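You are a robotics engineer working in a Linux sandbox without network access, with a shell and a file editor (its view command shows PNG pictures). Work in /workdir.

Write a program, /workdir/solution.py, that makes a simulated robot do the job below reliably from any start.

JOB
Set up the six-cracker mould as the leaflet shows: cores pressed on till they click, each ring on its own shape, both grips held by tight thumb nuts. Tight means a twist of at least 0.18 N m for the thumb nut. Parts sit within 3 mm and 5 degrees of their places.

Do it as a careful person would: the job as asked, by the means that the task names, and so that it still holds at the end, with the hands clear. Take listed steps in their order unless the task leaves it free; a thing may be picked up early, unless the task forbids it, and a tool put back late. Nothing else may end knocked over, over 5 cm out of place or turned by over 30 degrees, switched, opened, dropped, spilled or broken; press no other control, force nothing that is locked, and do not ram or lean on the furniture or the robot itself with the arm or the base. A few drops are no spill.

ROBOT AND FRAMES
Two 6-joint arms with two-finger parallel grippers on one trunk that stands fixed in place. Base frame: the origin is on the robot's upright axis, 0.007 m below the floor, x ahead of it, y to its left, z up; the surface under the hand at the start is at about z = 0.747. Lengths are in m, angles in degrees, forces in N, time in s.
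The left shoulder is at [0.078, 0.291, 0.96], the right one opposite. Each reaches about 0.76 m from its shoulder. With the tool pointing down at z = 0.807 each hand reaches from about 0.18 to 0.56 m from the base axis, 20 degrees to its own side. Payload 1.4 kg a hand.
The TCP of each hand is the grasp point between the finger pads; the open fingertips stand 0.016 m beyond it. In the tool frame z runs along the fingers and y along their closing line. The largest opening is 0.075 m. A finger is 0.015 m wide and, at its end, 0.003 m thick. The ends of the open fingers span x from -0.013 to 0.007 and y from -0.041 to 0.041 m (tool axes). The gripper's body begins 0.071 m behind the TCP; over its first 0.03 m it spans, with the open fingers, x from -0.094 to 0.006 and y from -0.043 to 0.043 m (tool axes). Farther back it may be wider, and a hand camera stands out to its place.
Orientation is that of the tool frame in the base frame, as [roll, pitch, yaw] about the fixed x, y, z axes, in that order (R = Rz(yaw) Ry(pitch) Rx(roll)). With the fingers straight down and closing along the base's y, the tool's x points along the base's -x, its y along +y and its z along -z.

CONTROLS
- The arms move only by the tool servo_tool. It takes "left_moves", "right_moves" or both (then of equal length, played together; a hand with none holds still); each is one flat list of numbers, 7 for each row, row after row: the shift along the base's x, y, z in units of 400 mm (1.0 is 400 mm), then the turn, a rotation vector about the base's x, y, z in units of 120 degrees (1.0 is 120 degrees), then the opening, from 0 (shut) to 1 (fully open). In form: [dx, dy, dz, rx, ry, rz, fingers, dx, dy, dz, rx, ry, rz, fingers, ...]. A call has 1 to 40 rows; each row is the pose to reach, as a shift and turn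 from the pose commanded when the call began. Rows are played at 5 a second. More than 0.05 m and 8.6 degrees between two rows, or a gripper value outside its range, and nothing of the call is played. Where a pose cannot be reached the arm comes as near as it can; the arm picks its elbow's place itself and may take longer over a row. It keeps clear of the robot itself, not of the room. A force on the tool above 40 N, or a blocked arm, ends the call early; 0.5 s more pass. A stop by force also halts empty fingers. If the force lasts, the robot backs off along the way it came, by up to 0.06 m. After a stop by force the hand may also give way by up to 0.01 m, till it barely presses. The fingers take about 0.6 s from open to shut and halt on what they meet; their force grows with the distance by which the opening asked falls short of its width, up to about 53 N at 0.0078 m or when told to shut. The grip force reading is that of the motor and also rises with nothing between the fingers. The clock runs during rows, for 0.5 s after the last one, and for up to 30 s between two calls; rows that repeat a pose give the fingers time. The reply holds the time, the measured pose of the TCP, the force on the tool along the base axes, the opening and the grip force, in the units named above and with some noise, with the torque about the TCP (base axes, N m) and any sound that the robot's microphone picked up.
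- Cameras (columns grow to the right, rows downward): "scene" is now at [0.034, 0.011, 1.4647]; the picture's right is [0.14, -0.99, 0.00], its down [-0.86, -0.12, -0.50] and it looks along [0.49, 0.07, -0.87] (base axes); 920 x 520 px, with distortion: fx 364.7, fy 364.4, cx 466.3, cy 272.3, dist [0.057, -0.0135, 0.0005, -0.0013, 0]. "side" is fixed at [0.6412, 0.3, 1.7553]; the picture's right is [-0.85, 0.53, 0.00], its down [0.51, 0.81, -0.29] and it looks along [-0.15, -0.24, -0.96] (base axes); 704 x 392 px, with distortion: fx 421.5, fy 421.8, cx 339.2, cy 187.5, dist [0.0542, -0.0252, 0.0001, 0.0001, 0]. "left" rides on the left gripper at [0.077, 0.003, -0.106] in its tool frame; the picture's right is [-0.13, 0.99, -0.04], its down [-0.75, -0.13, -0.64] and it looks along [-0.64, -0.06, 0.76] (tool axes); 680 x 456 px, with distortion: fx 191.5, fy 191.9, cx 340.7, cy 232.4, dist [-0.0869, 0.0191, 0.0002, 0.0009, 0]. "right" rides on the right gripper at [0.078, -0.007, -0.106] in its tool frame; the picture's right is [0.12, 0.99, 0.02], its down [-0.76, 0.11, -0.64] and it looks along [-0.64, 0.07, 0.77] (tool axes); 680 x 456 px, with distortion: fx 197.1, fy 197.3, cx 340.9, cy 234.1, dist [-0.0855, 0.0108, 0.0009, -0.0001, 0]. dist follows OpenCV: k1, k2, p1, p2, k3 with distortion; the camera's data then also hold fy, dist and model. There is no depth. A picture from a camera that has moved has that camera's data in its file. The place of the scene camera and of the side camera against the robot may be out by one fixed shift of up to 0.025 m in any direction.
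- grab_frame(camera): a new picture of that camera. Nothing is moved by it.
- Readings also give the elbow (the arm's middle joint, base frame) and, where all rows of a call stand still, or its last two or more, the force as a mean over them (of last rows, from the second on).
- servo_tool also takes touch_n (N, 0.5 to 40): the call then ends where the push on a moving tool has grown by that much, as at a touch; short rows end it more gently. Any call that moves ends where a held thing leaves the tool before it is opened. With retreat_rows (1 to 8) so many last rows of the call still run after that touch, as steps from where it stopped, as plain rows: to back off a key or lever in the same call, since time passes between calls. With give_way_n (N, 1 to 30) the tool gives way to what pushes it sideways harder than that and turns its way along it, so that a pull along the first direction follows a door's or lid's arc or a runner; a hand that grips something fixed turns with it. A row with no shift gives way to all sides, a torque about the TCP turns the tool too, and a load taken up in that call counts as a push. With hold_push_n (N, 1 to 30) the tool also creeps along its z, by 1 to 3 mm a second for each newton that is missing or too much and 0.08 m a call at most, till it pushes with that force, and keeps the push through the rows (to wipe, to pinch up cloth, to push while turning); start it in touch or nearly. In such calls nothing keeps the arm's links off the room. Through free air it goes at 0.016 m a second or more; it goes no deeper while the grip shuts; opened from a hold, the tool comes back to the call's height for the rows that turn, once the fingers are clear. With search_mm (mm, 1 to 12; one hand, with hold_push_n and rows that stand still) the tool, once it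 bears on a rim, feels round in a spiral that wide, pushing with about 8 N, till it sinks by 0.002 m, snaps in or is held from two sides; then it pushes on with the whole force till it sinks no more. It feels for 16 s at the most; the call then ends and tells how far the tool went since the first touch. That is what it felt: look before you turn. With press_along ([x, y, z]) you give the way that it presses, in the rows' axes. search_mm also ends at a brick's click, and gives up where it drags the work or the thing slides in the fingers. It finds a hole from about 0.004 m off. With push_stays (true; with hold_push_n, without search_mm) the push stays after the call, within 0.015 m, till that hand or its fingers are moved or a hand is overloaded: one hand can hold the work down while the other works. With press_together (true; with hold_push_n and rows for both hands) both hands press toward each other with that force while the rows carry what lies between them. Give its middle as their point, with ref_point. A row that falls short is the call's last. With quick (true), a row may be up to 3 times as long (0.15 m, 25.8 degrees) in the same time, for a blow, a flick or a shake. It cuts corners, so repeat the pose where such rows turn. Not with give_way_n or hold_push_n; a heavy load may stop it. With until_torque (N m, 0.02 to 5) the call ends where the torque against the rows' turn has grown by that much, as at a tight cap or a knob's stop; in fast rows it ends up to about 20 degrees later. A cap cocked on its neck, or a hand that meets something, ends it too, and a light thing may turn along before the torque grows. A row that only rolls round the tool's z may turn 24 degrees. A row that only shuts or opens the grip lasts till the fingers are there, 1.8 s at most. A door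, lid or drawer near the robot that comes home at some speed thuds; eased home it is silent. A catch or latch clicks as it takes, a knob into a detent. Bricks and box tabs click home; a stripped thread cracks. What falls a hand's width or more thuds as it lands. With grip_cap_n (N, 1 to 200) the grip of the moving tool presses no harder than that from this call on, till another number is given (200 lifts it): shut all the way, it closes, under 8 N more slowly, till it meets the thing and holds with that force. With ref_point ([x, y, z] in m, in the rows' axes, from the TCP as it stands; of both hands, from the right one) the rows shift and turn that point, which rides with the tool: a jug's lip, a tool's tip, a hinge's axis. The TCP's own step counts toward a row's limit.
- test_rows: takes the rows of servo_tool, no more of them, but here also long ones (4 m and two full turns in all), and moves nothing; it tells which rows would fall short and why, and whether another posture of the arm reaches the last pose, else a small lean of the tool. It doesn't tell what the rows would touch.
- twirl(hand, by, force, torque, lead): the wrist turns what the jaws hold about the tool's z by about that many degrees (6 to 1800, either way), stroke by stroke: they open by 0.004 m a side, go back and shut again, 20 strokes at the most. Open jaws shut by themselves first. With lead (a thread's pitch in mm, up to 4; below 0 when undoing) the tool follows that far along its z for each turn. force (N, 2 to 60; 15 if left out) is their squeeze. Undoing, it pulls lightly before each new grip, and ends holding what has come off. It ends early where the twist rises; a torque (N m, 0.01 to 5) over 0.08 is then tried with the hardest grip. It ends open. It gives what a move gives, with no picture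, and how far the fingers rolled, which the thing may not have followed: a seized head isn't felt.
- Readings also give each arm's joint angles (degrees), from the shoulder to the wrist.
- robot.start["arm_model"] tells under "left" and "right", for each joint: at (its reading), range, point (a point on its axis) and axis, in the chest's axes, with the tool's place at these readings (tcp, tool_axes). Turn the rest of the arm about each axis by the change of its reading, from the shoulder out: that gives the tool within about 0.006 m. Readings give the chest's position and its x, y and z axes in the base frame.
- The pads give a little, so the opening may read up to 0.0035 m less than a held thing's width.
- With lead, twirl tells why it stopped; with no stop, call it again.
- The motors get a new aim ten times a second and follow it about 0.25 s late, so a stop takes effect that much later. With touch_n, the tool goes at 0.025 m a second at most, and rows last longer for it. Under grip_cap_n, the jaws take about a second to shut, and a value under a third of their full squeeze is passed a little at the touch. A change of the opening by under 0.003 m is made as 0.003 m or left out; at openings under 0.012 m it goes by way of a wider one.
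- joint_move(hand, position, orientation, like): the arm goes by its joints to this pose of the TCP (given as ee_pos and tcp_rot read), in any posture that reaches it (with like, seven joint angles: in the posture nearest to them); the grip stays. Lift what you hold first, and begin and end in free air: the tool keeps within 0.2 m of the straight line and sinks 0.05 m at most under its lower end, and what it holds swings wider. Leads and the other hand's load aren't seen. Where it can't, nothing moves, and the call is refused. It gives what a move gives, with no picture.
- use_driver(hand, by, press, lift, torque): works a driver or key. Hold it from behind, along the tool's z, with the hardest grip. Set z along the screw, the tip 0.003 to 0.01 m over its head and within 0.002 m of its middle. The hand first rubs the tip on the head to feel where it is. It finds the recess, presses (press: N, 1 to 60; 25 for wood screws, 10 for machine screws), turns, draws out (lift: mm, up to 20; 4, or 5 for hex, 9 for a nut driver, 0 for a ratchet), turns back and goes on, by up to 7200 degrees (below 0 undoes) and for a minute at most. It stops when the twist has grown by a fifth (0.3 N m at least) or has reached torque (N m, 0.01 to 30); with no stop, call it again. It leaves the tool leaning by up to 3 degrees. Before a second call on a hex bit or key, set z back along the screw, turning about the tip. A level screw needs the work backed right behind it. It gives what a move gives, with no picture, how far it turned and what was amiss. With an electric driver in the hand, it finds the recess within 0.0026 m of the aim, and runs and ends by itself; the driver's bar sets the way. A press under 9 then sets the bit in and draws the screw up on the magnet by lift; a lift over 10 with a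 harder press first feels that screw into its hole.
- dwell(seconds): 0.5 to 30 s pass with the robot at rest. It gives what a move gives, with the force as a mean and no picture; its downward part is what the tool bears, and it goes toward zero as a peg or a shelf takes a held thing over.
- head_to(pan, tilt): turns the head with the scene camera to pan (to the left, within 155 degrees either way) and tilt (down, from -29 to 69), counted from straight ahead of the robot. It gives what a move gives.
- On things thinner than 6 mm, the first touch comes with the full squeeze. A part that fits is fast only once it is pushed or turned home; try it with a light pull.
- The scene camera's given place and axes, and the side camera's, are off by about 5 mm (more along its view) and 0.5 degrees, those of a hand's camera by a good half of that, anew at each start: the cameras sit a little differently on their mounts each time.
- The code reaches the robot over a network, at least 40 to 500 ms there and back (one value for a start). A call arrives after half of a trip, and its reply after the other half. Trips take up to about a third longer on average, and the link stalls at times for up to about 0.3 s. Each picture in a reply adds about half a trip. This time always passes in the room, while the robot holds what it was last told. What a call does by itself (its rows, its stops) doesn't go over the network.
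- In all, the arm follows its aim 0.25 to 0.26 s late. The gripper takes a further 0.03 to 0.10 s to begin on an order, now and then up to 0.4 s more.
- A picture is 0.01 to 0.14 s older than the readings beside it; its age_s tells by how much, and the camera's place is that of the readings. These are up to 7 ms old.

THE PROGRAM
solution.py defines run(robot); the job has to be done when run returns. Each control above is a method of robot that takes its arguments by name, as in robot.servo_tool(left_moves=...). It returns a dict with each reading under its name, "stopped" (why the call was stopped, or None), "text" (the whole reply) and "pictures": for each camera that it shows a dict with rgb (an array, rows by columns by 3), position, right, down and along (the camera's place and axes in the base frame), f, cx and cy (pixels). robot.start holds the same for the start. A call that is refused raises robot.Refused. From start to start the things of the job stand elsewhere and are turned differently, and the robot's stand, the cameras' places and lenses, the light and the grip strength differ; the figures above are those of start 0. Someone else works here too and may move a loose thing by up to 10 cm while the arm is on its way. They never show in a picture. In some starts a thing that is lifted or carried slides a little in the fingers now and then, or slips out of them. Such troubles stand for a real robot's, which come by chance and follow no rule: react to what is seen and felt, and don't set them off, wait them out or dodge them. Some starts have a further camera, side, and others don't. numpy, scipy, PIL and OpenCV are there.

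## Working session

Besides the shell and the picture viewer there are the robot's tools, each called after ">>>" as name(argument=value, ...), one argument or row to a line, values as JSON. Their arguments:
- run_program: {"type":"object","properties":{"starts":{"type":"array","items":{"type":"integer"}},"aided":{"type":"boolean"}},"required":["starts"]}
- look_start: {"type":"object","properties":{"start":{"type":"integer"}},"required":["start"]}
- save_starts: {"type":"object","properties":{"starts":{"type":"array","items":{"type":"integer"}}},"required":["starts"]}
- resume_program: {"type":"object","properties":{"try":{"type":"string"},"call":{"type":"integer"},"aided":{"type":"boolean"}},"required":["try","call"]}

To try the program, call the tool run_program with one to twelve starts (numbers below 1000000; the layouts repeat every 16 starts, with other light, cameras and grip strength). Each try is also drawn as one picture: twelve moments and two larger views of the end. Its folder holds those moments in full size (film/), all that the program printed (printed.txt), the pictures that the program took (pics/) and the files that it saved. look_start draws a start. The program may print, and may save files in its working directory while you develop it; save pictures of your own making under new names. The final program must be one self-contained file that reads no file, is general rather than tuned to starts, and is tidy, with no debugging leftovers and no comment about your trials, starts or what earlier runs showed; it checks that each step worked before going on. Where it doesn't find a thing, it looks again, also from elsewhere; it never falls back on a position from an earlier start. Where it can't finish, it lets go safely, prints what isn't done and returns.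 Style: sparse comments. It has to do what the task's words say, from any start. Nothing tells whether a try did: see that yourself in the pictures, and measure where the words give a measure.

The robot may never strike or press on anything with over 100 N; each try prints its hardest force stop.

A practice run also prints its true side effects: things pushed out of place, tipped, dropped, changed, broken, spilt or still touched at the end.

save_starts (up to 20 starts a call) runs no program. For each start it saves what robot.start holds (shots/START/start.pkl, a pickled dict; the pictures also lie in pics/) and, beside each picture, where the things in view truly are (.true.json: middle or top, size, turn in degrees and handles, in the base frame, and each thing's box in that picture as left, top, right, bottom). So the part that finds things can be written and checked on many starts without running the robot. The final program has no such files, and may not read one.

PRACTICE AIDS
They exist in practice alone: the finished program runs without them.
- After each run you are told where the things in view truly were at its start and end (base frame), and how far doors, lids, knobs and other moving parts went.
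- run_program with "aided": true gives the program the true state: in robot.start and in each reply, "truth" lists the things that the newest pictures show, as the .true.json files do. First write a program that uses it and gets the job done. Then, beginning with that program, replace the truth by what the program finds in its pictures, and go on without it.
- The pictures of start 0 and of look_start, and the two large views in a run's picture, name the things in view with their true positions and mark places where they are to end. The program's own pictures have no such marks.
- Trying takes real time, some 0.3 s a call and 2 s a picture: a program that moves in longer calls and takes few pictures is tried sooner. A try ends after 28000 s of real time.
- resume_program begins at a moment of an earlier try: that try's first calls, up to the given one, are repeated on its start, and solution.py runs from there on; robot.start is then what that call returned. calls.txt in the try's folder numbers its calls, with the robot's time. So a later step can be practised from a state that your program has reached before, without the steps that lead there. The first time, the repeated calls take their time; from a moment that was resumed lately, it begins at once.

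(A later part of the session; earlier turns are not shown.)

```bash
cd /workdir && cat dev/src/f_bench.py
```

```text
# ---------------------------------------------------------------- what lies where

MAP_CELL, MAP_SIZE = 0.0015, 700
FAINT, CLEAR = 0.3, 0.56  # merits of a fit


class Bench:
    """The plate, the board under it and the loose parts, as last seen."""

    def __init__(self, plate, k):
        self.plate, self.k, self.parts, self.phantoms = plate, k, [], []
        self.board, self.board_half = plate @ pose(k * np.array([-0.1, 0, PLATE_FOOT])), k * np.array([0.185, 0.275])
        self.home, self.strip, self.steps, self.search_afield = self.board, 0.0, leaflet_steps(k), False
        self.lost, self.backdrop = None, None
        self.corner, self.clutter = self.board[:3, 3] - MAP_CELL * MAP_SIZE / 2, None

    @property
    def seats(self):
        return [seat for step in self.steps for seat in step]

    @property
    def loose(self):
        return [part for part in self.parts if part.seat is None]

    @property
    def complete(self):
        return len(self.parts) == sum(COUNTS.values())

    @property
    def table(self):
        return self.board[2, 3] - self.k * BOARD_THICKNESS

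    @property
    def drawn(self):
        return -(inv(self.home) @ self.board)[0, 3]

    def move_board(self, T):
        for part in self.loose:
            if norm((T - self.board)[:3, 3]) > 0.006 and self.inset(part.middle) > 0:
                part.T, part.verified = T @ inv(self.board) @ part.T, False
        self.board = T

    def move_plate(self, T):
        """Over more than a nudge, the board goes along with the plate."""
        before, self.plate = self.plate, pose([*T[:2, 3], self.plate[2, 3]], rot_z(yaw_of(T)))
        if norm((self.plate - before)[:3, 3]) > 0.015:
            self.move_board(self.plate @ inv(before) @ self.board)
        for seat in self.seats:
            if seat.part:
                seat.part.T = self.plate @ seat.place

    def inset(self, X):
        """How far inside the board's edge these points are."""
        return (self.board_half - abs(apply(inv(self.board), X)[..., :2])).min(-1)

    def over_plate(self, X, margin=0.0):
        return (abs(apply(inv(self.plate), X)[..., :2]) < self.k * np.array([0.085, 0.16]) + margin).all(-1)

    def on_brink(self, point, may_roll=False):
        """Whether a thing here lies on the strip of table before the board, at its near edge, or may roll there."""
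        return apply(inv(self.board), point)[0] + self.board_half[0] < (0.045 if may_roll else 0.008)

    def on_top(self, point):
        """Whether a point is over the board or the table, and not over the plate or the floor."""
        over_table = apply(inv(self.home), point)[0] > -self.board_half[0] - self.strip
        return not self.over_plate(point) and (self.inset(point) > -0.005 or over_table)

    def level(self, X):
        return np.where(self.inset(X) < 0, self.table, self.board[2, 3])

    def board_corners(self, margin=0.0):
        return apply(self.board, [(*(self.board_half + margin) * s, 0) for s in ((1, 1), (-1, 1), (-1, -1), (1, -1))])

    def solids(self, but=None):
        return [(plate_shape(self.k), self.plate)] + [(p.shape, p.T) for p in self.parts if p is not but]

    def landmarks(self):
        """What shows where the plate is: its bare pads, and the rings and grips that sit on it."""
        rings, grips = self.steps[1:3]
        shape = [pad for pad, seat in zip(pad_tops(self.k), rings) if not seat.done]
        return shape + [seat.part.body.filled(seat.place[:3, 3]) for seat in rings + grips if seat.done]

    def fit_plate(self, view, sigma, reaches, start=None):
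        others = [(p.shape, p.T) for p in self.parts if not (p.seat and p.seat.done) or p.seat.small]
        fit = Fit([view], self.landmarks(), self.plate if start is None else start, sigma, others, reaches)
        snap(view, [(self.landmarks(), fit.T)], f'plate {fit.count} {fit.found:.2f}')  # dev
        return fit

    def track_plate(self, view):
        """Finds the plate again near where it was."""
        poses = [self.plate @ pose(R=rot_z(a)) for a in rad(np.arange(-12, 13, 2))]
        start = search([view], self.landmarks(), poses, 0.04)[0][1]
        fit = self.fit_plate(view, [0.01, 0.01, 1e-5, 1e-5, 1e-5, 0.05], (3, 2, 2), start)
        if fit.merit < 0.25:
            fit = find_plate(view, self.plate[2, 3], self.k, 0.15)
        if not fit:
            raise Trouble("the plate is not to be seen")
        note('plate', mm(difference(fit.T, self.plate)), round(fit.merit, 2))  # dev
        self.move_plate(fit.T)

    def learn_colours(self, views):
        """Sets a camera's white by the grey plate, and its other colours by the things found so far."""
        def pixels(X):
            return np.vstack([v.sample(v.rgb, v.project(X))[v.sees(v.project(X))] for v in views])

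        def field(xs, ys, z):
            return pixels(apply(self.plate, self.k * np.array(list(itertools.product(xs, ys, [z])))))

        def hue(rgb):
            return np.median(chroma(rgb, palette.white), 0)

        palette = views[0].palette
        grey = field(np.linspace(-0.07, 0.07, 9), (-0.12, -0.039, 0.039, 0.12), PLATE_TOP)
        palette.white = np.median((grey + 1) / (grey.mean(1, keepdims=True) + 1), 0).astype(np.float32)
        wood = chroma(field(np.linspace(-0.26, -0.095, 35), np.linspace(-0.22, 0.22, 70), PLATE_FOOT), palette.white)
        board = np.median(wood, 0)
        wood = wood[wood[:, 1] > 0.5 * board[1]]
        grip = np.median(wood[wood[:, 0] > np.percentile(wood[:, 0], 92)], 0)
        around = field(np.linspace(-0.35, 0.2, 40), np.linspace(-0.35, 0.35, 40), PLATE_FOOT)
        table = hue(around[chroma(around, palette.white).sum(1) < -0.35])
        palette.colours.update(board=np.array([0.85 * board, 1.15 * board]),
                               table=np.array([0.8 * table, 1.3 * table]),
                               yellow=np.array(COLOURS["yellow"]),
                               brown=np.maximum(grip, board + [0.15, -0.15]) + [(0, 0), (0.25, 0.05)])
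        for colour in ("brown", *SIDES):
            rgb = [np.zeros((0, 3))]
            for view, part in itertools.product(views, [p for p in self.parts if p.body.colour == colour]):
                X, out, _ = outline(view, part.shape, part.T, self.solids(part))
                X = X - 0.004 * out / norm(out, axis=1, keepdims=True)
                at = view.project(apply(part.T, X if part.body.wall else np.vstack([X, X / 2])))
                rgb.append(view.sample(view.rgb, at)[view.sees(at)])
            rgb = np.vstack(rgb)
            if len(rgb) > 30:
                purity = chroma(rgb, palette.white) @ (np.mean(COLOURS[colour], 0) - np.mean(COLOURS["board"], 0))
                rgb = rgb[purity > np.percentile(purity, 30 if colour in SIDES else 10)]
                shades = [hue(third) for third in np.array_split(rgb[np.argsort(rgb.sum(1))], 3)]
                pads = [field((x - 0.012, x + 0.012), (y - 0.012, y + 0.012), 0)
                        for c, x, y in PAD_PLACES if c == colour]
                shades = shades + [hue(np.vstack(pads))] if pads else [1.2 * shades[0]] + shades
                palette.colours[colour] = np.array(shades)
        brass = board + (0.0, 0.6) * (palette.colours["yellow"][-2] - board) - (0.04, 0)
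        palette.colours["yellow"] = np.vstack([palette.colours["yellow"], brass])
        palette.update()
        for view in views:
            view.repaint()

    def find_board(self, view):
        """Finds where the table shows behind the plate, before it, and to both sides alike."""
        bounds = []
        for axis, signs, start, span in ((0, [1], 0.05, (-0.24, 0.24)), (0, [-1], 0.18, (-0.24, 0.24)),
                                         (1, [1, -1], 0.2, (-0.22, 0.06))):
            steps = np.arange(start, start + 0.22, 0.002)
            grid = np.full((len(steps), 80, 3), self.k * PLATE_FOOT)
            grid[..., axis], grid[..., 1 - axis] = steps[:, None] * np.resize(signs, 80), np.linspace(*span, 80)
            at = view.project(apply(self.plate, grid))
            table = (view.sample(view.likeness("table"), at) * view.sees(at)).sum(1) / (view.sees(at).sum(1) + 1)
            bounds.append(steps[table > 0.5 * table.max()][[0, -1]])
        (far, _), (near, edge), (side, _) = bounds
        self.board = self.plate @ pose([(far - near) / 2, 0, self.k * PLATE_FOOT])
        self.board_half = np.array([(far + near) / 2, side])
        self.fit_board(view, 0.03, 0.0003)
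        self.home, self.strip = self.board, edge - near + 0.005

    def fit_board(self, view, size_sigma=1e-5, side_sigma=0.003):
        """Fits the board's rectangle to where it borders on the table."""
        view.maps["wood"] = 1 - view.likeness("table")
        T, half = self.board, self.board_half
        for reach in (9, 6, 3, 2):
            shape = [Prism("wood", 4, 2 * half[0], -self.k * BOARD_THICKNESS, 0, length=2 * half[1])]
            X, at, across = find_edges(view, outline(view, shape, T, self.solids()), T, reach)

            def misses(d):
                moved = apply(T @ pose([*d[:2], 0], rot_z(d[2])), X * [*(1 + d[3:] / half), 1])
                edges = ((view.project(moved) - at) * across).sum(1)
                return np.r_[edges, d[:3] / [0.03, side_sigma, 0.03], d[3:] / size_sigma]

            d = least_squares(misses, np.zeros(5), loss="soft_l1", f_scale=0.3, x_scale="jac").x
            T, half = T @ pose([*d[:2], 0], rot_z(d[2])), half + d[3:]
        self.move_board(T)
        self.board_half = half

    def resting(self, view, part, pixel, R):
        """The pose of a part that rests, turned by R, with its middle at this pixel."""
        height = part.half_height if abs(R[2, 2]) > 0.5 else part.half_width
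        beyond = -self.inset(view.on_level(pixel, self.board[2, 3] + height)[0]) / part.half_width
        beyond += 0.8 * (part.kind == "core" and beyond > 0)
        drop = self.k * BOARD_THICKNESS * np.interp(beyond, (0, 0.9, 1.2), (0, 0.5, 1))
        return pose(view.on_level(pixel, self.board[2, 3] + height - drop)[0], R)

    def may_tilt(self, part, T):
        """A part lies flat unless it is on the plate or astride the board's edge."""
        inset = self.inset(T[:3, 3])
        if part.kind in SIDES:
            astride = -0.045 < inset < 0.018
        else:
            astride = inset < 0.005 and self.inset(apply(T, part.body.points)).max() > -0.005
        return bool(astride or part.guesses or self.over_plate(T[:3, 3]))

    def rest_sigma(self, part, T, views):
        tilted = self.may_tilt(part, T)
        height, tilt = (0.0025 if len(views) > 1 else 0.0004) + 0.0012 * tilted, 0.2 if tilted else 0.003
        return [0.01, 0.01, height, tilt, tilt, 0.5]

    def match(self, views, part, pixel, radius):
        """The best fit of a part near this pixel of the first view. A nut seldom rests on its rim."""
        others, height_known = self.solids(part), part.verified and (part.inspected or self.over_plate(part.middle))
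        poses = [pose(part.middle, R) if height_known else self.resting(views[0], part, pixel, R)
                 for R in part.attitudes()]
        close = views[0].pixel_size(poses[0][:3, 3]) < 0.0015
        leaning = close and part.kind == "nut" and not part.inspected and self.may_tilt(part, poses[0])
        if leaning:
            poses += [poses[0] @ pose(R=rot(tilt * heading(a)))
                      for tilt in rad([20, 40]) for a in rad(np.arange(0, 360, 30))]
        stray = bool(part.guesses) and not part.inspected
        faint = bool(part.guesses) and part.kind == "core"
        found = search(views, part.shape, part.guesses if stray else poses, radius, others, faint)
        fits, reaches = [], (8, 6) * (stray and not faint) + ((4, 3, 2) if close else (2, 2))
        for lying in (False, True):
            for score, T in [f for f in found if (abs(f[1][2, 2]) < 0.5) == lying][:3 if leaning or stray else 1]:
                if score > (0.12 if part.verified else 0.2):
                    fits.append(Fit(views, part.shape, T, self.rest_sigma(part, T, views), others, reaches))
        for fit in fits if close and part.kind == "core" else []:  # in the shade it is nearly as brown as the board
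            edges = np.mean([crispness(view, outline(view, part.shape, fit.T, others, 1.5), fit.T) for view in views])
            fit.merit = max(fit.merit, (fit.merit + edges) / 2 - 0.1)
        return max(fits, key=lambda f: f.merit - 0.15 * (part.kind == "nut" and abs(f.T[2, 2]) < 0.5), default=None)

    def align(self, view, point):
        """Shifts the parts round a point together to where this camera sees them, then fits each."""
        near = [part for part in self.loose if norm(part.middle - point) < part.body.radius + 0.085]
        near = [part for part in near if not part.guesses]
        shifts = disc(0.012, 0.0015)
        scores = -5 * norm(shifts, axis=1)
        for part in near:
            scores += contrast(view, outline(view, part.shape, part.T, self.solids(part), 4), part.T, shifts, 2.5)[0]
        note('  align', len(near), mm(shifts[scores.argmax()]))  # dev
        for part in near:
            part.T = shifted(part.T, shifts[scores.argmax()])
        for part in near:
            if part.inspected:
                fit = Fit([view], part.shape, part.T, [0.002, 0.002, 1e-4, 1e-3, 1e-3, 0.1], self.solids(part), (3, 2))
                part.T = fit.T if fit.merit > 0.55 else part.T

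    def plausible(self, view, part, T, others):
        """Whether a part could lie here, apart from the others, and would then mostly show."""
        point = T[:3, 3]
        if not self.on_top(point) or any(norm(point - other.T[:3, 3]) <= 1.6 * part.half_width for other in others):
            return False
        return 2 * len(outline(view, part.shape, T, self.solids())[0]) > len(outline(view, part.shape, T)[0])

    def detect(self, view, kind, margin):
        """Fits of this kind of part to all that the known things leave unexplained."""
        part, fits = Part(kind, self.k, None), []
        free = view.cover(self.board_corners(margin), 0) & (view.blind == 0)
        free &= view.likeness(part.body.colour) > (0.7 if kind == "core" else 0.5)
        for shape, T in self.solids():
            free &= ~view.cover(apply(T, shape[0].points), 1)
        for grain in (6, 3, 3, 3):
            known = len(fits)
            solid = free.astype(np.uint8)
            if kind == "nut":  # its top may gleam white
                solid = cv2.morphologyEx(solid, cv2.MORPH_CLOSE, np.ones((7, 7), np.uint8))
            if not part.body.wall:
                solid = cv2.morphologyEx(solid, cv2.MORPH_OPEN, np.ones((grain, grain), np.uint8))
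            for left, top, width, height, area in cv2.connectedComponentsWithStats(solid)[2][1:]:
                pixel = (left + (width - 1) / 2, top + (height - 1) / 2)
                size = view.pixel_size(view.on_level(pixel, self.board[2, 3])[0])
                if area * size ** 2 < 0.2 * part.body.radius * part.half_width:
                    continue
                radius = min(abs(size * max(width, height) / 2 - part.body.radius) + 0.008, 0.07)
                fit = self.match([view], part, pixel, radius)
                if fit and fit.merit > FAINT and self.plausible(view, part, fit.T, fits + self.parts):
                    fits.append(fit)
                    free &= ~view.mask(apply(fit.T, part.body.points), 1)
                else:
                    free[top:top + height, left:left + width] &= width * height > 2500
            if len(fits) == known and grain == 3:
                break
        return fits

    def missing(self, kind):
        return COUNTS[kind] - sum(part.kind == kind for part in self.parts)

    def vain_looks(self, point):
        return sum(norm(point - place) < 0.015 for place in self.phantoms)

    def doubts(self, point):
        """What speaks against a part being here: a hand has not found it, or it would be off the board, or far off."""
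        inset = self.inset(point)
        return self.vain_looks(point) + int(inset < 0) + 2 * int(inset < -0.01 and not self.on_brink(point))

    def add_missing(self, view, margin, least=FAINT, expected=()):
        """Much looks faintly like a small part, so at first only a clear, an expected or a likely one is believed."""
        for kind in COUNTS:
            fits = self.detect(view, kind, margin) if self.missing(kind) else []
            for fit in sorted(fits, key=lambda f: 0.1 * self.doubts(f.T[:3, 3]) * (f.merit < CLEAR) - f.merit):
                part = Part(kind, self.k, fit.T, self.vain_looks(fit.T[:3, 3]))
                likely = self.search_afield or not part.small or kind == "nut" and self.doubts(part.middle) < 2
                likely |= any(old.kind == kind and old.distance(part.middle) < 0.004 for old in expected)
                if self.missing(kind) and (fit.merit > CLEAR or likely and fit.merit > least + 0.15 * part.failures):
                    self.parts.append(part)
                    self.parts[-1].merit = fit.merit  # dev

    def find_stray(self, view):
        """The lost part, if something of its colour has turned up on the plate since the backdrop was taken."""
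        part = Part(self.lost, self.k, None)
        change = cv2.blur(np.log((view.rgb + 8) / (self.backdrop + 8)), (3, 3))
        fresh = (norm(change - np.median(change, (0, 1)), axis=2) > 0.12) & (view.likeness(part.body.colour) > 0.5)
        for other in self.parts:
            if other.kind == part.kind:
                fresh &= ~view.cover(other.points, 1)
        labels = cv2.connectedComponents(cv2.dilate(fresh.astype(np.uint8), np.ones((3, 3))))[1] * fresh
        areas = np.bincount(labels[view.cover(apply(self.plate, plate_shape(self.k)[0].points), 0)], minlength=2)
        if areas[1:].max() < 20:
            return None
        view, blob = copy.copy(view), labels == 1 + areas[1:].argmax()
        view.maps = {part.body.colour: blob.astype(np.float32)}
        middle = view.on_level(np.argwhere(blob).mean(0)[::-1], self.plate[2, 3] + 0.01)[0]
        found = search([view], part.shape, [pose(middle, R) for R in part.tumbles()], 0.4 * part.body.radius)[:50]
        part.T, part.inspected, part.failures = found[0][1], False, self.vain_looks(found[0][1][:3, 3])
        part.guesses = [pose(view.on_level(view.project(T[:3, 3]), self.plate[2, 3] + height)[0], T[:3, :3])
                        for _, T in found for height in np.arange(-0.007, 0.04, 0.01)]
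        note('stray', part, mm(part.middle), 'area', blob.sum(), 'score %.2f' % found[0][0])  # dev
        return part if part.failures < 3 else None

    def dismiss(self, part):
        self.parts.remove(part)
        self.phantoms.append(part.middle)

    def weed(self, view):
        """Dismisses what the head took for a part, if it does not show in this picture from near by."""
        for part in self.loose:
            if not part.verified and norm(part.middle - view.eye) < 0.3 and view.sees(view.project(part.points)).all():
                fit = self.match([view], part, view.project(part.middle), 0.015)
                if not fit or fit.merit < FAINT:
                    note('  weeded', part, mm(part.middle), fit and fit.merit)  # dev
                    self.dismiss(part)

    def survey(self, view):
        """Finds the loose parts anew. What a hand has seen from near by stands unless this picture tells otherwise."""
        before = [part for part in self.loose if view.sees(view.project(part.points)).mean() > 0.5]
        self.parts = [part for part in self.parts if part not in before]
        stray = self.lost and self.missing(self.lost) and self.find_stray(view)
        if stray:
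            self.parts.append(stray)
        else:
            self.lost, self.backdrop = None, view.rgb
        self.add_missing(view, 0.05, expected=before)
        if self.search_afield:
            self.add_missing(view, 0.16, 0.45)
        found = [part for part in self.loose if part is not stray]
        for old, new in sorted(itertools.product(before, found), key=lambda p: norm(p[0].middle - p[1].middle)):
            if old in before and new in found and old.kind == new.kind and norm(old.middle - new.middle) < 0.013:
                before.remove(old)
                found.remove(new)
                self.parts[self.parts.index(new)] = old
                old.inspected &= not old.lying
                if not old.verified or not old.inspected:
                    old.T = new.T
        before.sort(key=lambda p: -min([1] + [norm(p.middle - new.middle) for new in found if new.kind == p.kind]))
        for old in before:
            old.inspected = not old.small
            if self.missing(old.kind):
                self.parts.append(old)

    def map_clutter(self, view):
        """What is not bare table counts as low beside the board, and as tall where it is large and behind it."""
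        X = np.dstack([np.moveaxis(np.indices((MAP_SIZE, MAP_SIZE)), 0, -1) * MAP_CELL + self.corner[:2],
                       np.full((MAP_SIZE, MAP_SIZE), self.table)])
        known = view.cover(self.board_corners(0.004), 1)
        for shape, T in self.solids():
            known |= view.mask(apply(T, shape[0].points), 3)
        taken = (view.sample(np.maximum(view.likeness("table"), known), view.project(X)) < 0.5).astype(np.uint8)
        depth = apply(inv(self.board), X)[..., 0] / self.board_half[0]
        remote = self.inset(X) < -0.035
        for part in self.loose:
            remote &= norm((X - part.middle)[..., :2], axis=-1) > part.body.radius + np.where(depth > 1, 0.065, 0.025)
        low = (cv2.morphologyEx(taken, cv2.MORPH_OPEN, np.ones((5, 5))) > 0) & (depth > -1)
        tall = (cv2.morphologyEx(taken, cv2.MORPH_OPEN, np.ones((25, 25))) > 0) & (depth > 0.7)
        trunk = (abs(X) < TRUNK_CORNER).all(-1)
        self.clutter = self.table + np.select([tall, trunk, low, remote & (depth > -1)], [0.3, 0.09, 0.045, 0.025])

    def relief(self, but=None):
        """The height of the highest thing over each cell of the map."""
        bodies = [self.board_corners()] + [part.points for part in self.parts if part is not but]
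        bodies += [apply(self.plate, prism.points) for prism in plate_shape(self.k) + plate_fittings(self.k)]
        heights = np.zeros((MAP_SIZE, MAP_SIZE))
        for X in sorted(bodies, key=lambda X: X[:, 2].max()):
            hull = cv2.convexHull(((X - self.corner)[:, 1::-1] / MAP_CELL).round().astype(np.int32))
            cv2.fillConvexPoly(heights, hull, round(X[:, 2].max(), 3))
        return np.maximum(heights, self.clutter)
```

```bash
cd /workdir && cat dev/src/h_cell.py
```

```text
# ---------------------------------------------------------------- looking and getting about

# Reach, bearing off the plate, height, azimuth, lean and roll of the views in which a hand gets to know its errors.
CALIBRATION_VIEWS = [
    (0.50, 0, 0.15, 0, 35, 0), (0.58, 0, 0.12, 0, 45, 0), (0.50, 18, 0.11, -50, 30, 20),
    (0.44, 12, 0.10, -30, 15, 0), (0.38, 25, 0.10, -45, 5, 0), (0.36, 0, 0.17, 0, 35, 0),
    (0.42, -12, 0.10, 30, 15, 0), (0.50, -14, 0.11, 45, 30, -20), (0.53, 0, 0.09, 0, 20, 25),
    (0.44, 0, 0.08, 0, 0, 0), (0.38, -10, 0.08, 75, -5, 0), (0.52, 5, 0.08, -10, 15, -25)]
WORK_HEIGHT = 0.775  # rough height of the pads, until the cameras have measured it
CUBE = np.array(list(itertools.product((-1, 1), repeat=3)))


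class Cell:
    """The robot at the bench: what it sees and how it gets about."""

    def __init__(self, robot):
        self.robot, self.arms = robot, [Arm(robot, "left"), Arm(robot, "right")]
        self.arms[1].twin, self.arms[0].twin = self.arms
        self.palette, self.head_error = Palette(), np.eye(4)
        self.bench, self.hands, self.centre = None, [], np.array([0.6, 0, WORK_HEIGHT])
        self.setbacks, self.whim = 0, np.random.default_rng(0)

    def route(self, arm, goal):
        """Swings to these joint angles, lifted at the shoulder as little as clears everything."""
        ways = [np.array([arm.q, goal]) - [0, lift, 0, 0, 0, 0] for lift in rad([0, 2, 4, 7, 10, 14, 19, 25])]
        blocked = [0]
        if self.bench and arm in self.hands:
            opening = max(arm.gap, arm.opening)
            room, points = Room(self.bench, arm.held), hand_points(arm, opening)
            if arm.held:
                load = apply(arm.hold, np.vstack([arm.held.bulk * [share, share, 1] for share in (0.2, 0.6, 1)]))
                points = np.vstack([points, np.pad(load, ((0, 0), (0, 2)))])
            qs = np.array([np.linspace(*way, 30) for way in ways])
            poses = arm.footing @ forward(arm.side, qs + arm.joint_error(goal, 0))
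            clearance = room.clearance(poses, points + [0, 0, 0, 0.018, 0.012])
            blocked = (clearance < 0).sum(1) + (body_clearance(arm.side, qs, opening) < 0.004).sum(1)
        way = ways[np.argmin(blocked)]
        arm.swing(*(way if way is not ways[0] else []), goal)

    def park(self, arm):
        outward = np.clip(rad(30) - arm.side * arm.bearing(self.centre), 0, rad(50))
        q = np.r_[-outward, rad([-15, 90, 65, 0, 0])]
        if abs(arm.q - q).max() > rad(4):
            self.route(arm, q)

    def approach(self, arm, T, height=0.0, lift=0.0, alone=True):
        """Brings the hand to some height over a pose, and higher still by a lift at the shoulder."""
        for other in self.arms:
            if alone and other is not arm:
                self.park(other)
        self.route(arm, arm.above(arm.solve(T), height) - [0, lift, 0, 0, 0, 0])

    def overview(self):
        for arm in self.arms:
            self.park(arm)
        picture = self.robot.grab_frame(camera="scene")["pictures"]["scene"]
        view = View(picture, self.head_error @ camera_pose(picture), self.palette)
        view.hide(TRUNK_CORNER * CUBE[1::2], 2)
        for arm in self.arms:
            tool, _, joints = chain(arm.side, arm.q)
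            joints = [arm.root - 0.03 * UP, *joints[1:5], apply(tool, PALM.mean(0))]
            for ends in zip(joints, joints[1:]):
                view.hide(np.vstack([end + 0.042 * CUBE for end in ends]), 2)
        return view

    def face_plate(self):
        for pan in (None, 0, 35, -35):
            if pan is not None:
                self.robot.head_to(pan=pan, tilt=50)
            view = self.overview()
            fit = find_plate(view, WORK_HEIGHT, 1, 0.15)
            if fit:
                self.centre = view.on_level(view.project(fit.T[:3, 3]), WORK_HEIGHT)[0]
                self.robot.head_to(pan=float(deg(angle_of(self.centre))), tilt=55)
                return
        raise Trouble("the plate is not to be seen")

    def tour(self, arm):
        """Pictures of the plate from many postures."""
        shots = []
        for reach, off, height, azimuth, lean, roll in CALIBRATION_VIEWS:
            bearing = arm.bearing(self.centre) - arm.side * rad(off)
            place = arm.root + min(reach, arm.distance(self.centre) - 0.02) * heading(bearing)
            place[2] = WORK_HEIGHT + height
            T = hand_pose(place, bearing - arm.side * rad(azimuth), rad(lean), arm.side * rad(roll))
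            if arm.spare(T, FULL_GAP) > rad(1):
                self.approach(arm, T)
                shots.append(arm.shoot())
        return shots

    def get_bearings(self):
        """Calibrates the arms and the cameras on the plate and finds the parts."""
        self.face_plate()
        self.hands = [arm for arm in self.arms if arm.distance(self.centre) < 0.8]
        shots, sightings, tips, plate = {arm: self.tour(arm) for arm in self.hands}, [], {}, None
        for arm in self.hands:
            views = [arm.view(*shot) for shot in shots[arm]]
            pixels = find_finger_tips(views, arm.gap)
            if pixels is not None:
                tips[arm] = (views[0], arm.gap, pixels)
            for shot, view in zip(shots[arm], views):
                fit = find_plate(view, WORK_HEIGHT, 1, 1)
                if fit:
                    unbound = Fit([view], pad_tops(1), fit.T, [1] * 6, reaches=(2, 2))
                    sightings.append(Sighting(arm, shot, view, unbound))
                    plate = fit.T
            note('calibration', arm.name, len(views), sum(s.arm is arm for s in sightings), arm in tips)  # dev
            if sum(s.arm is arm for s in sightings) < 5:
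                raise Trouble(f"the {arm.name} hand does not find the plate")
        bench = Bench(*calibrate(sightings, tips, plate))
        view = self.overview()
        fit = find_plate(view, bench.plate[2, 3], bench.k, 0.15)
        if not fit:
            raise Trouble("the plate is not to be seen")
        level = pose(fit.T[:3, 3], rot_z(yaw_of(fit.T)))
        fit = Fit([view], pad_tops(bench.k), level, [0.03] * 3 + [1e-4, 1e-4, 0.1], reaches=(2, 2))
        error = bench.plate @ inv(fit.T)
        self.head_error, view.T = error @ self.head_error, error @ view.T
        for _ in range(2):
            bench.learn_colours([view])
            bench.find_board(view)
            bench.parts = []
            bench.survey(view)
        for arm in self.hands:
            bench.learn_colours([arm.view(*shot) for shot in shots[arm]])
        bench.map_clutter(view)
        self.bench = bench

    def survey(self):
        view = self.overview()
        self.bench.track_plate(view)
        self.bench.fit_board(view)
        self.bench.survey(view)
        snap(view, [(p.shape, p.T) for p in self.bench.loose], 'survey', 200)  # dev
        if not self.bench.complete and not self.bench.search_afield:
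            self.sweep()
            self.bench.survey(self.overview())
        audit(self)  # dev

    def look_at(self, arm, point, side=None, height=0.055):
        """A picture of a point from near by: low down, and from along the line of this azimuth if one is given."""
        beyond, lean, azimuth = mesh((0, 0.025, 0.05), LEANS[::2], AZIMUTHS)
        poses = hand_pose(point + height * UP + beyond[:, None] * heading(azimuth), azimuth, lean)
        costs = Room(self.bench).rate(arm, poses, FULL_GAP)[0] + 3 * (arm.spare(poses, FULL_GAP) < rad(5)) + 20 * beyond
        costs += lean_cost(lean - rad(15)) - 0.3 * np.cos(azimuth - arm.bearing(point))
        costs += 0.5 * self.setbacks * self.whim.random(costs.shape)
        if side is not None:
            costs += 6 * np.sin(azimuth - side) ** 2
        if costs.min() == np.inf:
            raise Trouble("a place cannot be looked at")
        arm.opening = FULL_GAP
        self.approach(arm, poses[costs.argmin()])
        return arm.look()

    def nearest_hand(self, point):
        return min(self.hands, key=lambda arm: abs(arm.distance(point) - 0.4))

    def sweep(self):
        """The hands look over the board for what the head does not find."""
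        bench = self.bench
        for x, y in itertools.product((-0.9, 0.3), (0.7, 0, -0.7)):
            if not bench.complete:
                point = apply(bench.board, [*bench.board_half * (x, y), 0])
                arm = self.nearest_hand(point)
                point += (np.clip(arm.distance(point), 0.24, 0.58) - arm.distance(point)) * heading(arm.bearing(point))
                view = self.look_at(arm, point, height=0.14)
                bench.weed(view)
                bench.add_missing(view, 0.1, CLEAR)
                snap(view, [(p.shape, p.T) for p in bench.loose], 'sweep', 220)  # dev
                note('sweep', self.robot.n, len(bench.parts), bench.parts[-1], mm(bench.parts[-1].middle), round(bench.parts[-1].merit, 2))  # dev
        bench.search_afield |= not bench.complete

    def sight(self, part, views, radius):
        """Fits a loose part to a hand's pictures of it; tells whether it shows in them."""
        fit = self.bench.match(views, part, views[0].project(part.middle), radius)
        for view in views: snap(view, [(part.shape, fit.T if fit else part.T)], f'{part.kind} {fit.merit if fit else 0:.2f}')  # dev
        if fit: note('  locate', part.kind, mm(fit.T[:3, 3] - part.middle), 'tilt %.0f merit %.2f' % (deg(tilt_of(fit.T)), fit.merit))  # dev
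        expected = fit and part.verified and norm(fit.T[:3, 3] - part.middle) < 0.004
        if not fit or fit.merit < (0.2 if part.kind in SIDES else 0.16 if expected else 0.26):
            return False
        part.T, part.verified = fit.T, True
        return True

    def locate(self, part, views, radius):
        if not self.sight(part, views, radius):
            self.bench.dismiss(part)
            raise Trouble(f"a {part} is not where it was seen")

    def inspect(self, part):
        """Tells from two sides whether a part stands, leans or lies, and which end is which."""
        arm, height = self.nearest_hand(part.middle), max(0.055, part.body.radius + 0.035)
        side = angle_of(part.T[:, 2]) + np.pi / 2 if part.lying else arm.bearing(part.middle) + np.pi / 4
        views = [self.look_at(arm, part.middle, side, height)]
        self.bench.align(views[0], part.middle)
        views.append(self.look_at(arm, part.middle, azimuth_of(arm.tool) + np.pi / 2, height))
        self.locate(part, views, 0.008)
        if part.lying and max(squareness(view, part) for view in views) < 0.65:
            views = [self.look_at(arm, part.middle, angle_of(part.T[:, 2]), 0.04), *views]
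            self.locate(part, views, 0.003)
        if part.small and is_reversed(max(views, key=lambda view: squareness(view, part)), part):
            part.T = part.T @ pose(2 * part.body.centre, rot_x(np.pi))
        part.inspected = True
```

```bash
cd /workdir && cat dev/src/i_handling.py
```

```text
# ---------------------------------------------------------------- handling the parts

class Worker(Cell):
    """The single operations of the job. Each checks its result and raises Trouble if it failed."""

    def regrasp(self, move):
        """The planned grasp adapted to where the part is now seen, and the opening for it."""
        poses = grasps(move.part, move.part.T, move.lean, move.by_ends)[0]
        costs, openings = Room(self.bench, move.part).rate(move.arm, poses, move.part.width(move.by_ends))
        turns = abs(wrap(np.array([azimuth_of(T) for T in poses]) - azimuth_of(move.pick)))
        off = norm(apply(poses, [PINCH])[:, 0] - move.part.middle, axis=1)
        costs = np.where(turns < rad(50), costs + 3 * turns + 150 * off, np.inf)
        if costs.min() == np.inf:
            raise Trouble(f"there is no room to take a {move.part}")
        return poses[costs.argmin()], openings[costs.argmin()]

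    def feel_level(self, arm, part, T):
        """Rests the finger tips on the board beside a low part, which tells how low it lies."""
        arm.bear(arm.solve(shifted(T, -0.004 * UP)), 2)
        foot = min(part.middle[2] - part.half_height, apply(part.T, part.body.points)[:, 2].min())
        rise = apply(arm.tool, FINGER[:2])[:, 2].min() - foot
        note('  felt', mm(rise), self.robot.last[arm.name + '_contact_force'])  # dev
        if abs(rise) < 0.007:
            part.T = shifted(part.T, rise * UP)

    def take(self, move):
        arm, part = move.arm, move.part
        arm.opening = FULL_GAP
        self.approach(arm, move.pick, 0.04, rad(3.5))
        first = arm.look()
        self.bench.align(first, part.middle)
        self.locate(part, [first], 0.007)
        T, opening = self.regrasp(move)
        arm.fingers(opening)
        drift = np.zeros(3)
        for tolerance in np.array([0.004, 0.005, 0.006]) + 0.002 * (self.bench.inset(part.middle) < 0):
            middle = part.middle
            arm.land(shifted(T, -drift), 0.04, free=True)
            drift += 0.4 * np.clip((arm.tool - T)[:3, 3], -0.004, 0.004)
            if part.kind == "nut" and not (part.lying or part.guesses):
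                self.feel_level(arm, part, T)
                self.sight(part, [arm.look()], 0.006)
            else:
                self.sight(part, [first, arm.look()], 0.003)
            T = shifted(T, part.middle - middle)
            miss = (apply(arm.tool, PINCH) - apply(T, PINCH)) @ rot_z(azimuth_of(T))
            note('  landed', mm(miss), 'opening', mm(opening))  # dev
            if norm(miss * [1, 0.5, 1]) < tolerance:
                break
            arm.rise(0.03)
        else:
            raise Trouble(f"the hand does not get to a {part}")
        hold = pose((inv(arm.tool) @ part.T)[:3, 3] * [1, 0, 1], (inv(T) @ part.T)[:3, :3])
        if not arm.clasp(part.width(move.by_ends)):
            raise Trouble(f"the fingers did not close on a {part}")
        arm.held, arm.hold = part, hold
        arm.rise(0.04)
        self.check_hold(arm, arm.look(), 0.002, 0.0015)

    def check_hold(self, arm, view, level_sigma, height_sigma):
        """Fits the held part anew, for it may have slid in the fingers."""
        part = arm.held
        if not arm.gripping:
            raise Trouble(f"a {part} slipped out of the fingers")
        sigma, axes = [level_sigma, 0.0003, height_sigma, 0.005, 0.04, 0.01], rot_z(azimuth_of(view.tool))
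        fit = Fit([view], part.shape, view.tool @ arm.hold, sigma, reaches=(8, 5, 3, 2), axes=axes)
        snap(view, [(part.shape, fit.T)], f'held {fit.merit:.2f} {fit.count}')  # dev
        d = difference(fit.T, view.tool @ arm.hold).reshape(2, 3) @ rot_z(azimuth_of(view.tool)); note('  held', mm(d[0]), deg(d[1]).round(1), 'merit %.2f' % fit.merit, 'gap', mm(arm.gap - arm.width))  # dev
        if part.kind == "nut" and part.upright:
            arm.hold = inv(view.tool) @ find_bore(view, part, view.tool @ arm.hold)[0]
        elif fit.merit > 0.3:
            arm.hold = inv(view.tool) @ fit.T

    def let_go(self, arm):
        """Takes the load off the arm, opens as far as there is room and lifts the hand away."""
        part, arm.held = arm.held, None
        arm.relax()
        arm.fingers(Room(self.bench, part).rate(arm, shifted(arm.tool, 0.004 * UP), arm.gap + 0.001)[1])
        arm.rise(0.035)

    def set_down(self, arm, place):
        part = arm.held
        self.approach(arm, place, 0.04)
        self.check_hold(arm, arm.look(), 0.001, 0.002)
        T = shifted(place, (self.bench.board[2, 3] - 0.003 - apply(place @ arm.hold, part.bulk)[:, 2].min()) * UP)
        arm.land(T, 0.04)
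        arm.bear(arm.solve(T), 1.5)
        note('  set down', mm(difference(arm.tool, T)[:3]), 'tilt %.0f' % deg(tilt_of(part.T)))  # dev
        self.let_go(arm)
        part.settle(self.bench.board[2, 3])

    def slide_part(self, move, part, force):
        """Comes down on a loose part and takes it along the move's path, bearing on it with this force."""
        arm, part.failures, part.verified, part.inspected = move.arm, part.failures + 1, False, not part.small
        self.approach(arm, move.place[0], 0.045)
        arm.land(move.place[0], 0.045)
        if force:
            arm.bear(arm.solve(move.place[0]), force)
        note('  borne', mm(difference(arm.tool, move.place[0])[:3]), self.robot.last[arm.name + '_contact_force'])  # dev
        servo({arm: arm.tracing(move.place, force)})
        note('  swept', mm(difference(arm.tool, move.place[-1])[:3]), self.robot.last[arm.name + '_contact_force'])  # dev
        arm.rise(0.05)

    def rake(self, ring):
        """Draws a far ring nearer with a grip, and lays that back; tells whether there was a way to."""
        grips = [part for part in self.bench.loose if part.kind == "grip"]
        for grip in grips:
            grip.overhang = grip.body.offsets[0] - 0.01
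        try:
            move = cheapest(move for grip in grips for move in Planner(self.bench, self.hands, ring).rakings(grip))
            note('RAKE', self.robot.n, ring, mm(ring.middle), 'cost %.1f' % move.cost, move.cost < np.inf and (move.arm.name, mm(move.place[[0, -1], :3, 3]).tolist(), int(deg(azimuth_of(move.place[0]))), deg(move.lean), 180 - deg(tilt_of(move.place[0]))))  # dev
            if move.cost == np.inf:
                return False
            self.take(move)
        finally:
            for grip in grips:
                grip.overhang = 0.0
        self.slide_part(move, ring, 0)
        self.set_down(move.arm, move.pick)
        return True

    def drag(self, part):
        """Slides a part away from what hems it in; tells whether there was a way to."""
        move = cheapest(Planner(self.bench, self.hands, part).draggings())
        note('DRAG', self.robot.n, part, mm(part.middle), 'cost %.1f' % move.cost, move.cost < np.inf and (move.arm.name, mm(move.place[[0, -1], :3, 3]).tolist(), int(deg(azimuth_of(move.place[0]))), deg(move.lean)))  # dev
        if move.cost == np.inf:
            return False
        move.arm.opening = 0.0
        self.slide_part(move, part, 2 if part.kind in SIDES else 7)
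        return True

    def plate_seen(self, view):
        """The plate's pose as it appears to a hand, with that arm's errors in it."""
        fit = self.bench.fit_plate(view, [0.004, 0.004, 0.004, 0.008, 0.008, 0.015], (12, 8, 5, 3, 2))
        if fit.count < 25 or fit.found < 0.3:
            raise Trouble("the hand does not find the plate")
        return fit.T

    def sight_seat(self, arm, seat):
        """The plate, the held part's offset from its seat, and the direction from that part to the camera."""
        view = arm.look()
        self.check_hold(arm, view, 0.0007, 0.002)
        plate, middle = self.plate_seen(view), (view.tool @ arm.hold)[:3, 3]
        return plate, middle - (plate @ seat.place)[:3, 3], (view.eye - middle) / norm(view.eye - middle)

    def insert(self, move):
        """Brings the held part onto its pin, pad or stud, and returns the joint angles at which it is home.

        One camera tells poorly how far off a small part is held. One that misses rests at a known height, which
        tells it. So a nut is first set down beside its stud's middle on purpose."""
        arm, part, seat = move.arm, move.part, move.seat
        self.approach(arm, move.place, seat.clear + 0.03)
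        arm.land(shifted(move.place, (seat.clear + 0.01) * UP), 0.02, free=True)
        plate = self.sight_seat(arm, seat)[0]
        note('  plate seen', mm(difference(plate @ seat.place, self.bench.plate @ seat.place)))  # dev
        T, drift, doubt, sunk, arm.sounds = move.place, np.zeros(3), 12.0 * seat.small, seat.sunk, []
        probing = part.kind == "nut"
        for step in seat.tries:
            T = seat.hand_for(plate, T, arm.hold)
            aside = rot_z(azimuth_of(T)) @ ((0, 0.004, 0) if probing else (step, 0, 0))
            home = shifted(T, aside - drift)
            arm.land(shifted(home, (seat.entry - 0.003) * UP), seat.clear - seat.entry + 0.022)
            arm.bear(arm.solve(home), 3, 0.04)
            seen, off, sight = self.sight_seat(arm, seat)
            moved = ((seen - plate) @ seat.place)[:3, 3] * [1, 1, 0]
            axes = rot_z(azimuth_of(T)); note('  peck', self.robot.n, part.kind, mm(off @ axes), 'aimed', mm(step), 'drift', mm(drift @ axes)[:2], 'moved', mm(moved @ axes)[:2], 'motor', mm(difference(arm.tool, home)[:3] @ axes))  # dev
            plate, drift = shifted(plate, moved), drift + 0.4 * np.clip(off + moved - aside, -0.003, 0.003) * [1, 1, 0]
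            height = seat.clear - 0.006
            while not seat.small and seat.sunk < off[2] < height:
                arm.wiggle(shifted(home, off[2] * UP), 3)
                arm.bear(arm.solve(home), 3)
                height, off = off[2] - 0.001, self.sight_seat(arm, seat)[1]
                note('  wiggle', self.robot.n, part.kind, mm(off @ axes))  # dev
            centred = norm(off[:2]) < 0.006 and (not seat.small or norm(np.cross(off - 0.001 * UP, sight)) < 0.003)
            if centred and off[2] < sunk and not probing:
                seat.part, part.seat, part.failures = part, seat, 0
                return arm.solve(home)
            beside = probing and abs(off @ T[:3, 1]) > 0.002
            if seat.small and beside == probing and -0.008 < seat.entry - off[2] < 0.0035 + 0.004 * beside:
                probing, doubt = False, max(doubt, 4 * (off[2] > seat.entry + 0.002))
                unexplained = (seat.entry - off[2]) / (doubt * sight[2] ** 2 + 1)
                arm.hold = shifted(arm.hold, doubt * sight[2] * unexplained * sight @ T[:3, :3])
                doubt, sunk = doubt / (doubt * sight[2] ** 2 + 1) / 2, seat.sunk - unexplained
            arm.rise(max(seat.entry - off[2], 0) + 0.008)
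        raise Trouble(f"the {seat} does not go on")

    def press(self, arm, seat, home):
        for force in (13, 20, 26, 31, 35):
            if arm.sounds or arm.bear(home, force, may_stop=True)["stopped"]:
                break
            note('  press', force, arm.sounds, self.robot.last[arm.name + '_contact_force'], mm(difference(arm.tool, arm.true_pose(home))[:3]))  # dev
        seat.done = any("snap" in sound or "click" in sound for sound in arm.sounds)
        arm.bear(home, 0)

    def press_again(self, seat):
        """Takes hold of a part that is not quite home and presses it once more."""
        part = seat.part
        move = Planner(self.bench, self.hands, part).to_seat([seat])
        if move.cost == np.inf:
            raise Trouble(f"the {seat} is out of reach")
        arm = move.arm
        arm.opening = self.regrasp(move)[1]
        self.approach(arm, move.place, 0.035)
        T = self.plate_seen(arm.look()) @ inv(self.bench.plate) @ move.place
        arm.land(T)
        home, arm.hold, arm.sounds = arm.solve(T), inv(T) @ part.T, []
        if arm.clasp(part.width()) and part.kind == "core":
            self.press(arm, seat, home)
            low = arm.tool[2, 3]
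            arm.bear(home, -4)
            seat.done |= arm.tool[2, 3] < low + 0.004
            arm.bear(home, 3)
        elif arm.gripping:
            arm.wiggle(T, 3)
            arm.bear(home, 8)
        self.let_go(arm)
        self.confirm(arm, seat)

    def confirm(self, arm, seat):
        """Looks whether a part that the hand has left sits as it should."""
        part, view = seat.part, arm.look()
        part.T, place = self.bench.plate @ seat.place, self.plate_seen(view) @ seat.place
        shape = [part.body.filled()] if part.body.wall else part.shape
        fit = Fit([view], shape, place, [0.0007, 0.0007, 0.003, 0.04, 0.04, 0.03], self.bench.solids(part), (6, 4, 2))
        off = inv(place) @ fit.T
        snap(view, [(shape, fit.T)], f'seated {fit.merit:.2f}')  # dev
        note('  confirm', self.robot.n, seat, mm(off[:3, 3]), 'tilt %.1f merit %.2f' % (deg(tilt_of(off)), fit.merit))  # dev
        if fit.merit < (0.2 if seat.small else 0.1) and not seat.done:
            seat.vacate()
            raise Trouble(f"the {seat} has left its place")
        if not seat.small:
            seat.done = off[2, 3] < seat.sunk and tilt_of(off) < rad(4.5)
        if not seat.done and part.kind != "nut":
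            raise Trouble(f"the {seat} is not home")

    def put_in(self, move):
        arm, seat = move.arm, move.seat
        home = self.insert(move)
        if seat.kind == "core":
            self.press(arm, seat, home)
        self.let_go(arm)
        self.confirm(arm, seat)

    def circle_nut(self, arm, pinch, lean, azimuths):
        """The hand's pose at a nut for any azimuth. The arm's errors change as it turns, so it looks thrice."""
        points = {}
        for azimuth in np.linspace(azimuths[-1], azimuths[0], 3):
            self.approach(arm, round_nut(apply(self.bench.plate, pinch), azimuth, lean), 0.035)
            with contextlib.suppress(Trouble):
                points[azimuth] = apply(self.plate_seen(arm.look()), pinch)
        note('  circle', [mm(p - apply(self.bench.plate, pinch)).tolist() for p in points.values()])  # dev
        if not points:
            raise Trouble("the hand does not find the plate")
        marks, columns = list(points), np.transpose(list(points.values()))
        return lambda azimuth: round_nut(np.stack([np.interp(azimuth, marks, c) for c in columns], -1), azimuth, lean)

    def tighten(self, seat):
        """Runs a nut down its stud, stroke by stroke, and twists it tight."""
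        nut = seat.part
        pinch = seat.place[:3, 3] + nut.pinch + (0.002 - self.bench.k * NUT_TRAVEL) * UP
        arm, lean, azimuths = Planner(self.bench, self.hands, nut).stroke(apply(self.bench.plate, pinch))
        note('tighten', seat, arm.name, deg(lean).round(), deg(azimuths[[0, -1]]).round())  # dev
        opening = arm.opening = nut.width() + 0.014
        hand_at = self.circle_nut(arm, pinch, lean, azimuths)
        arm.land(hand_at(azimuths[0]))
        turned_by, idle_twists, limit = 0.0, [0.08], 0.21
        for _ in range(60):
            if not arm.clasp(nut.width(), 40):
                break
            note('  grip', self.robot.n, mm((arm.tool - hand_at(azimuths[0]))[:3, 3] @ rot_z(azimuths[0])), mm(arm.gap), 'twist', arm.twist)  # dev
            stopped = servo({arm: arm.tracing(hand_at(azimuths), 2)}, may_stop=True, until_torque=limit)["stopped"]
            turned_by += wrap(azimuths[0] - azimuth_of(arm.tool))
            now = azimuths[0] - wrap(azimuths[0] - azimuth_of(arm.tool)); note('  stroke', self.robot.n, deg(turned_by).round(), mm((arm.tool - hand_at(now))[:3, 3] @ rot_z(now)), 'twist', arm.twist, (stopped or '')[:18])  # dev
            if stopped or arm.twist > np.median(idle_twists) + 0.12:
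                start, limit = min(azimuths.mean() + rad(25), azimuths[0]), min(limit + 0.03, 0.3)
                self.swing_back(arm, hand_at, start, opening)
                end = max(start - rad(70), azimuths[-1])
                seat.done = self.twist_tight(arm, hand_at, start, end, np.median(idle_twists))
            else:
                idle_twists.append(arm.twist)
            if seat.done or turned_by > rad(9 * 360):
                break
            self.swing_back(arm, hand_at, azimuths[0], opening)
        self.let_go(arm)
        self.confirm(arm, seat)
        if not seat.done:
            raise Trouble(f"the {seat} does not get tight")

    def swing_back(self, arm, hand_at, azimuth, opening):
        """Opens, and turns the hand about a nut to a new azimuth."""
        arm.relax(opening)
        turn = wrap(azimuth - azimuth_of(arm.tool))
        shares = np.linspace(0, 1, int(abs(turn) / rad(7)) + 3)
        heights = 0.005 * np.minimum(3 * np.sin(np.pi * shares), 1)
        servo({arm: arm.tracing([shifted(T, h * UP) for T, h in zip(hand_at(azimuth + (shares - 1) * turn), heights)])})
        for _ in range(3):
            short = hand_at(azimuth)[2, 3] - arm.tool[2, 3]
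            if abs(short) > 0.0025:
                servo({arm: [arm.above(arm.aim, short)] * 2})

    def twist_tight(self, arm, hand_at, start, end, idle_twist):
        """Turns on in small steps until the twist is well over the one asked for; tells whether it got there."""
        arm.fingers(0)
        twists = [0.0]
        for azimuth in np.arange(start, end, -rad(3)):
            if servo({arm: arm.tracing(hand_at(azimuth - rad([0, 3])))}, may_stop=True)["stopped"]:
                break
            twists.append(arm.twist - max(idle_twist, 0.08))
            if np.mean(twists[-2:]) > FIRM_TWIST or (len(twists) > 6 and max(twists[-3:]) < 0.06):
                break
        note('  twists', np.array(twists), round(idle_twist, 2), arm.sounds)  # dev
        return np.mean(twists[-2:]) > FIRM_TWIST

    def plate_holds(self, distance):
        """How each hand takes the plate to slide it: by a near dowel, or by the grip on that."""
        bench, room = self.bench, Room(self.bench)
        for arm, seat in zip(self.arms, bench.steps[2]):
            height, width = (0.008, 0.036) if seat.part else (0.005, 0.006)
            poses = bench.plate @ hand_pose(bench.k * np.array([-DOWEL_X, -arm.side * STUD_Y, height]), 0, LEANS)
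            costs, openings = room.rate(arm, poses, bench.k * width)
            costs[arm.spare(shifted(poses, (distance + 0.015) * bench.plate[:3, 0])) < 0] += 10
            best = (costs + lean_cost(LEANS - rad(25))).argmin()
            if costs[best] == np.inf:
                raise Trouble("there is no room to take the plate")
            yield arm, poses[best], openings[best], bench.k * width

    def slide_board(self, distance):
        """Both hands lead the plate away from the robot by a distance, bearing down so that the board goes along."""
        bench, way, holds = self.bench, self.bench.plate[:3, 0], {}
        for arm, T, opening, width in list(self.plate_holds(distance)):
            arm.opening = opening
            self.approach(arm, T, 0.035, alone=False)
            holds[arm] = self.plate_seen(arm.look()) @ inv(bench.plate) @ T
            arm.land(holds[arm])
            note('  at plate', mm(difference(arm.tool, holds[arm])[:3]))  # dev
            if not arm.clasp(width):
                arm.fingers(opening)
                arm.bear(arm.solve(shifted(holds[arm], -0.003 * (UP + way))), 2)
                if not arm.clasp(width):
                    raise Trouble("the fingers did not close on the plate")
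            note('slide', mm(distance), arm.name, deg(np.pi - tilt_of(T)).round(), mm(arm.gap), 'board', mm(bench.board[:2, 3]))  # dev
        gone = np.zeros(3)
        load, pulls = (12, (-9, -12, -15)) if distance < 0 else (7, (7, 10, 13))
        for pull in pulls:
            steps = np.linspace(gone @ way, distance, int(abs(distance - gone @ way) / 0.004) + 2)
            paths = {arm: [arm.pushing(arm.solve(shifted(T, s * way)), pull * way - load * UP) for s in steps]
                     for arm, T in holds.items()}
            servo({arm: [*np.linspace(arm.aim, path[0], 6), *path[1:]] for arm, path in paths.items()})
            gone = np.mean([(arm.tool - T)[:3, 3] for arm, T in holds.items()], 0)
            note('  gone', mm(gone), [self.robot.last[a.name + '_contact_force'] for a in holds])  # dev
            if (distance - gone @ way) * np.sign(distance) < 0.01:
                break
        servo({arm: np.linspace(arm.aim, arm.q, 7) for arm in holds})
        bench.move_plate(shifted(bench.plate, 0.95 * gone))
        for arm in holds:
            self.let_go(arm)

    def recover(self):
        """Puts down what a hand still holds and lifts the hands off the work."""
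        for arm in self.arms:
            arm.read(self.robot.dwell(seconds=0.5))
            part = arm.held
            if part and not part.seat and arm.clasp():
                arm.relax()
                arm.rise(0.03)
                place = Planner(self.bench, self.hands, part).put_aside(arm)
                if place is not None:
                    self.set_down(arm, place)
            if self.bench and arm.tool[2, 3] < self.bench.plate[2, 3] + 0.05:
                self.let_go(arm)
            arm.held = None
```

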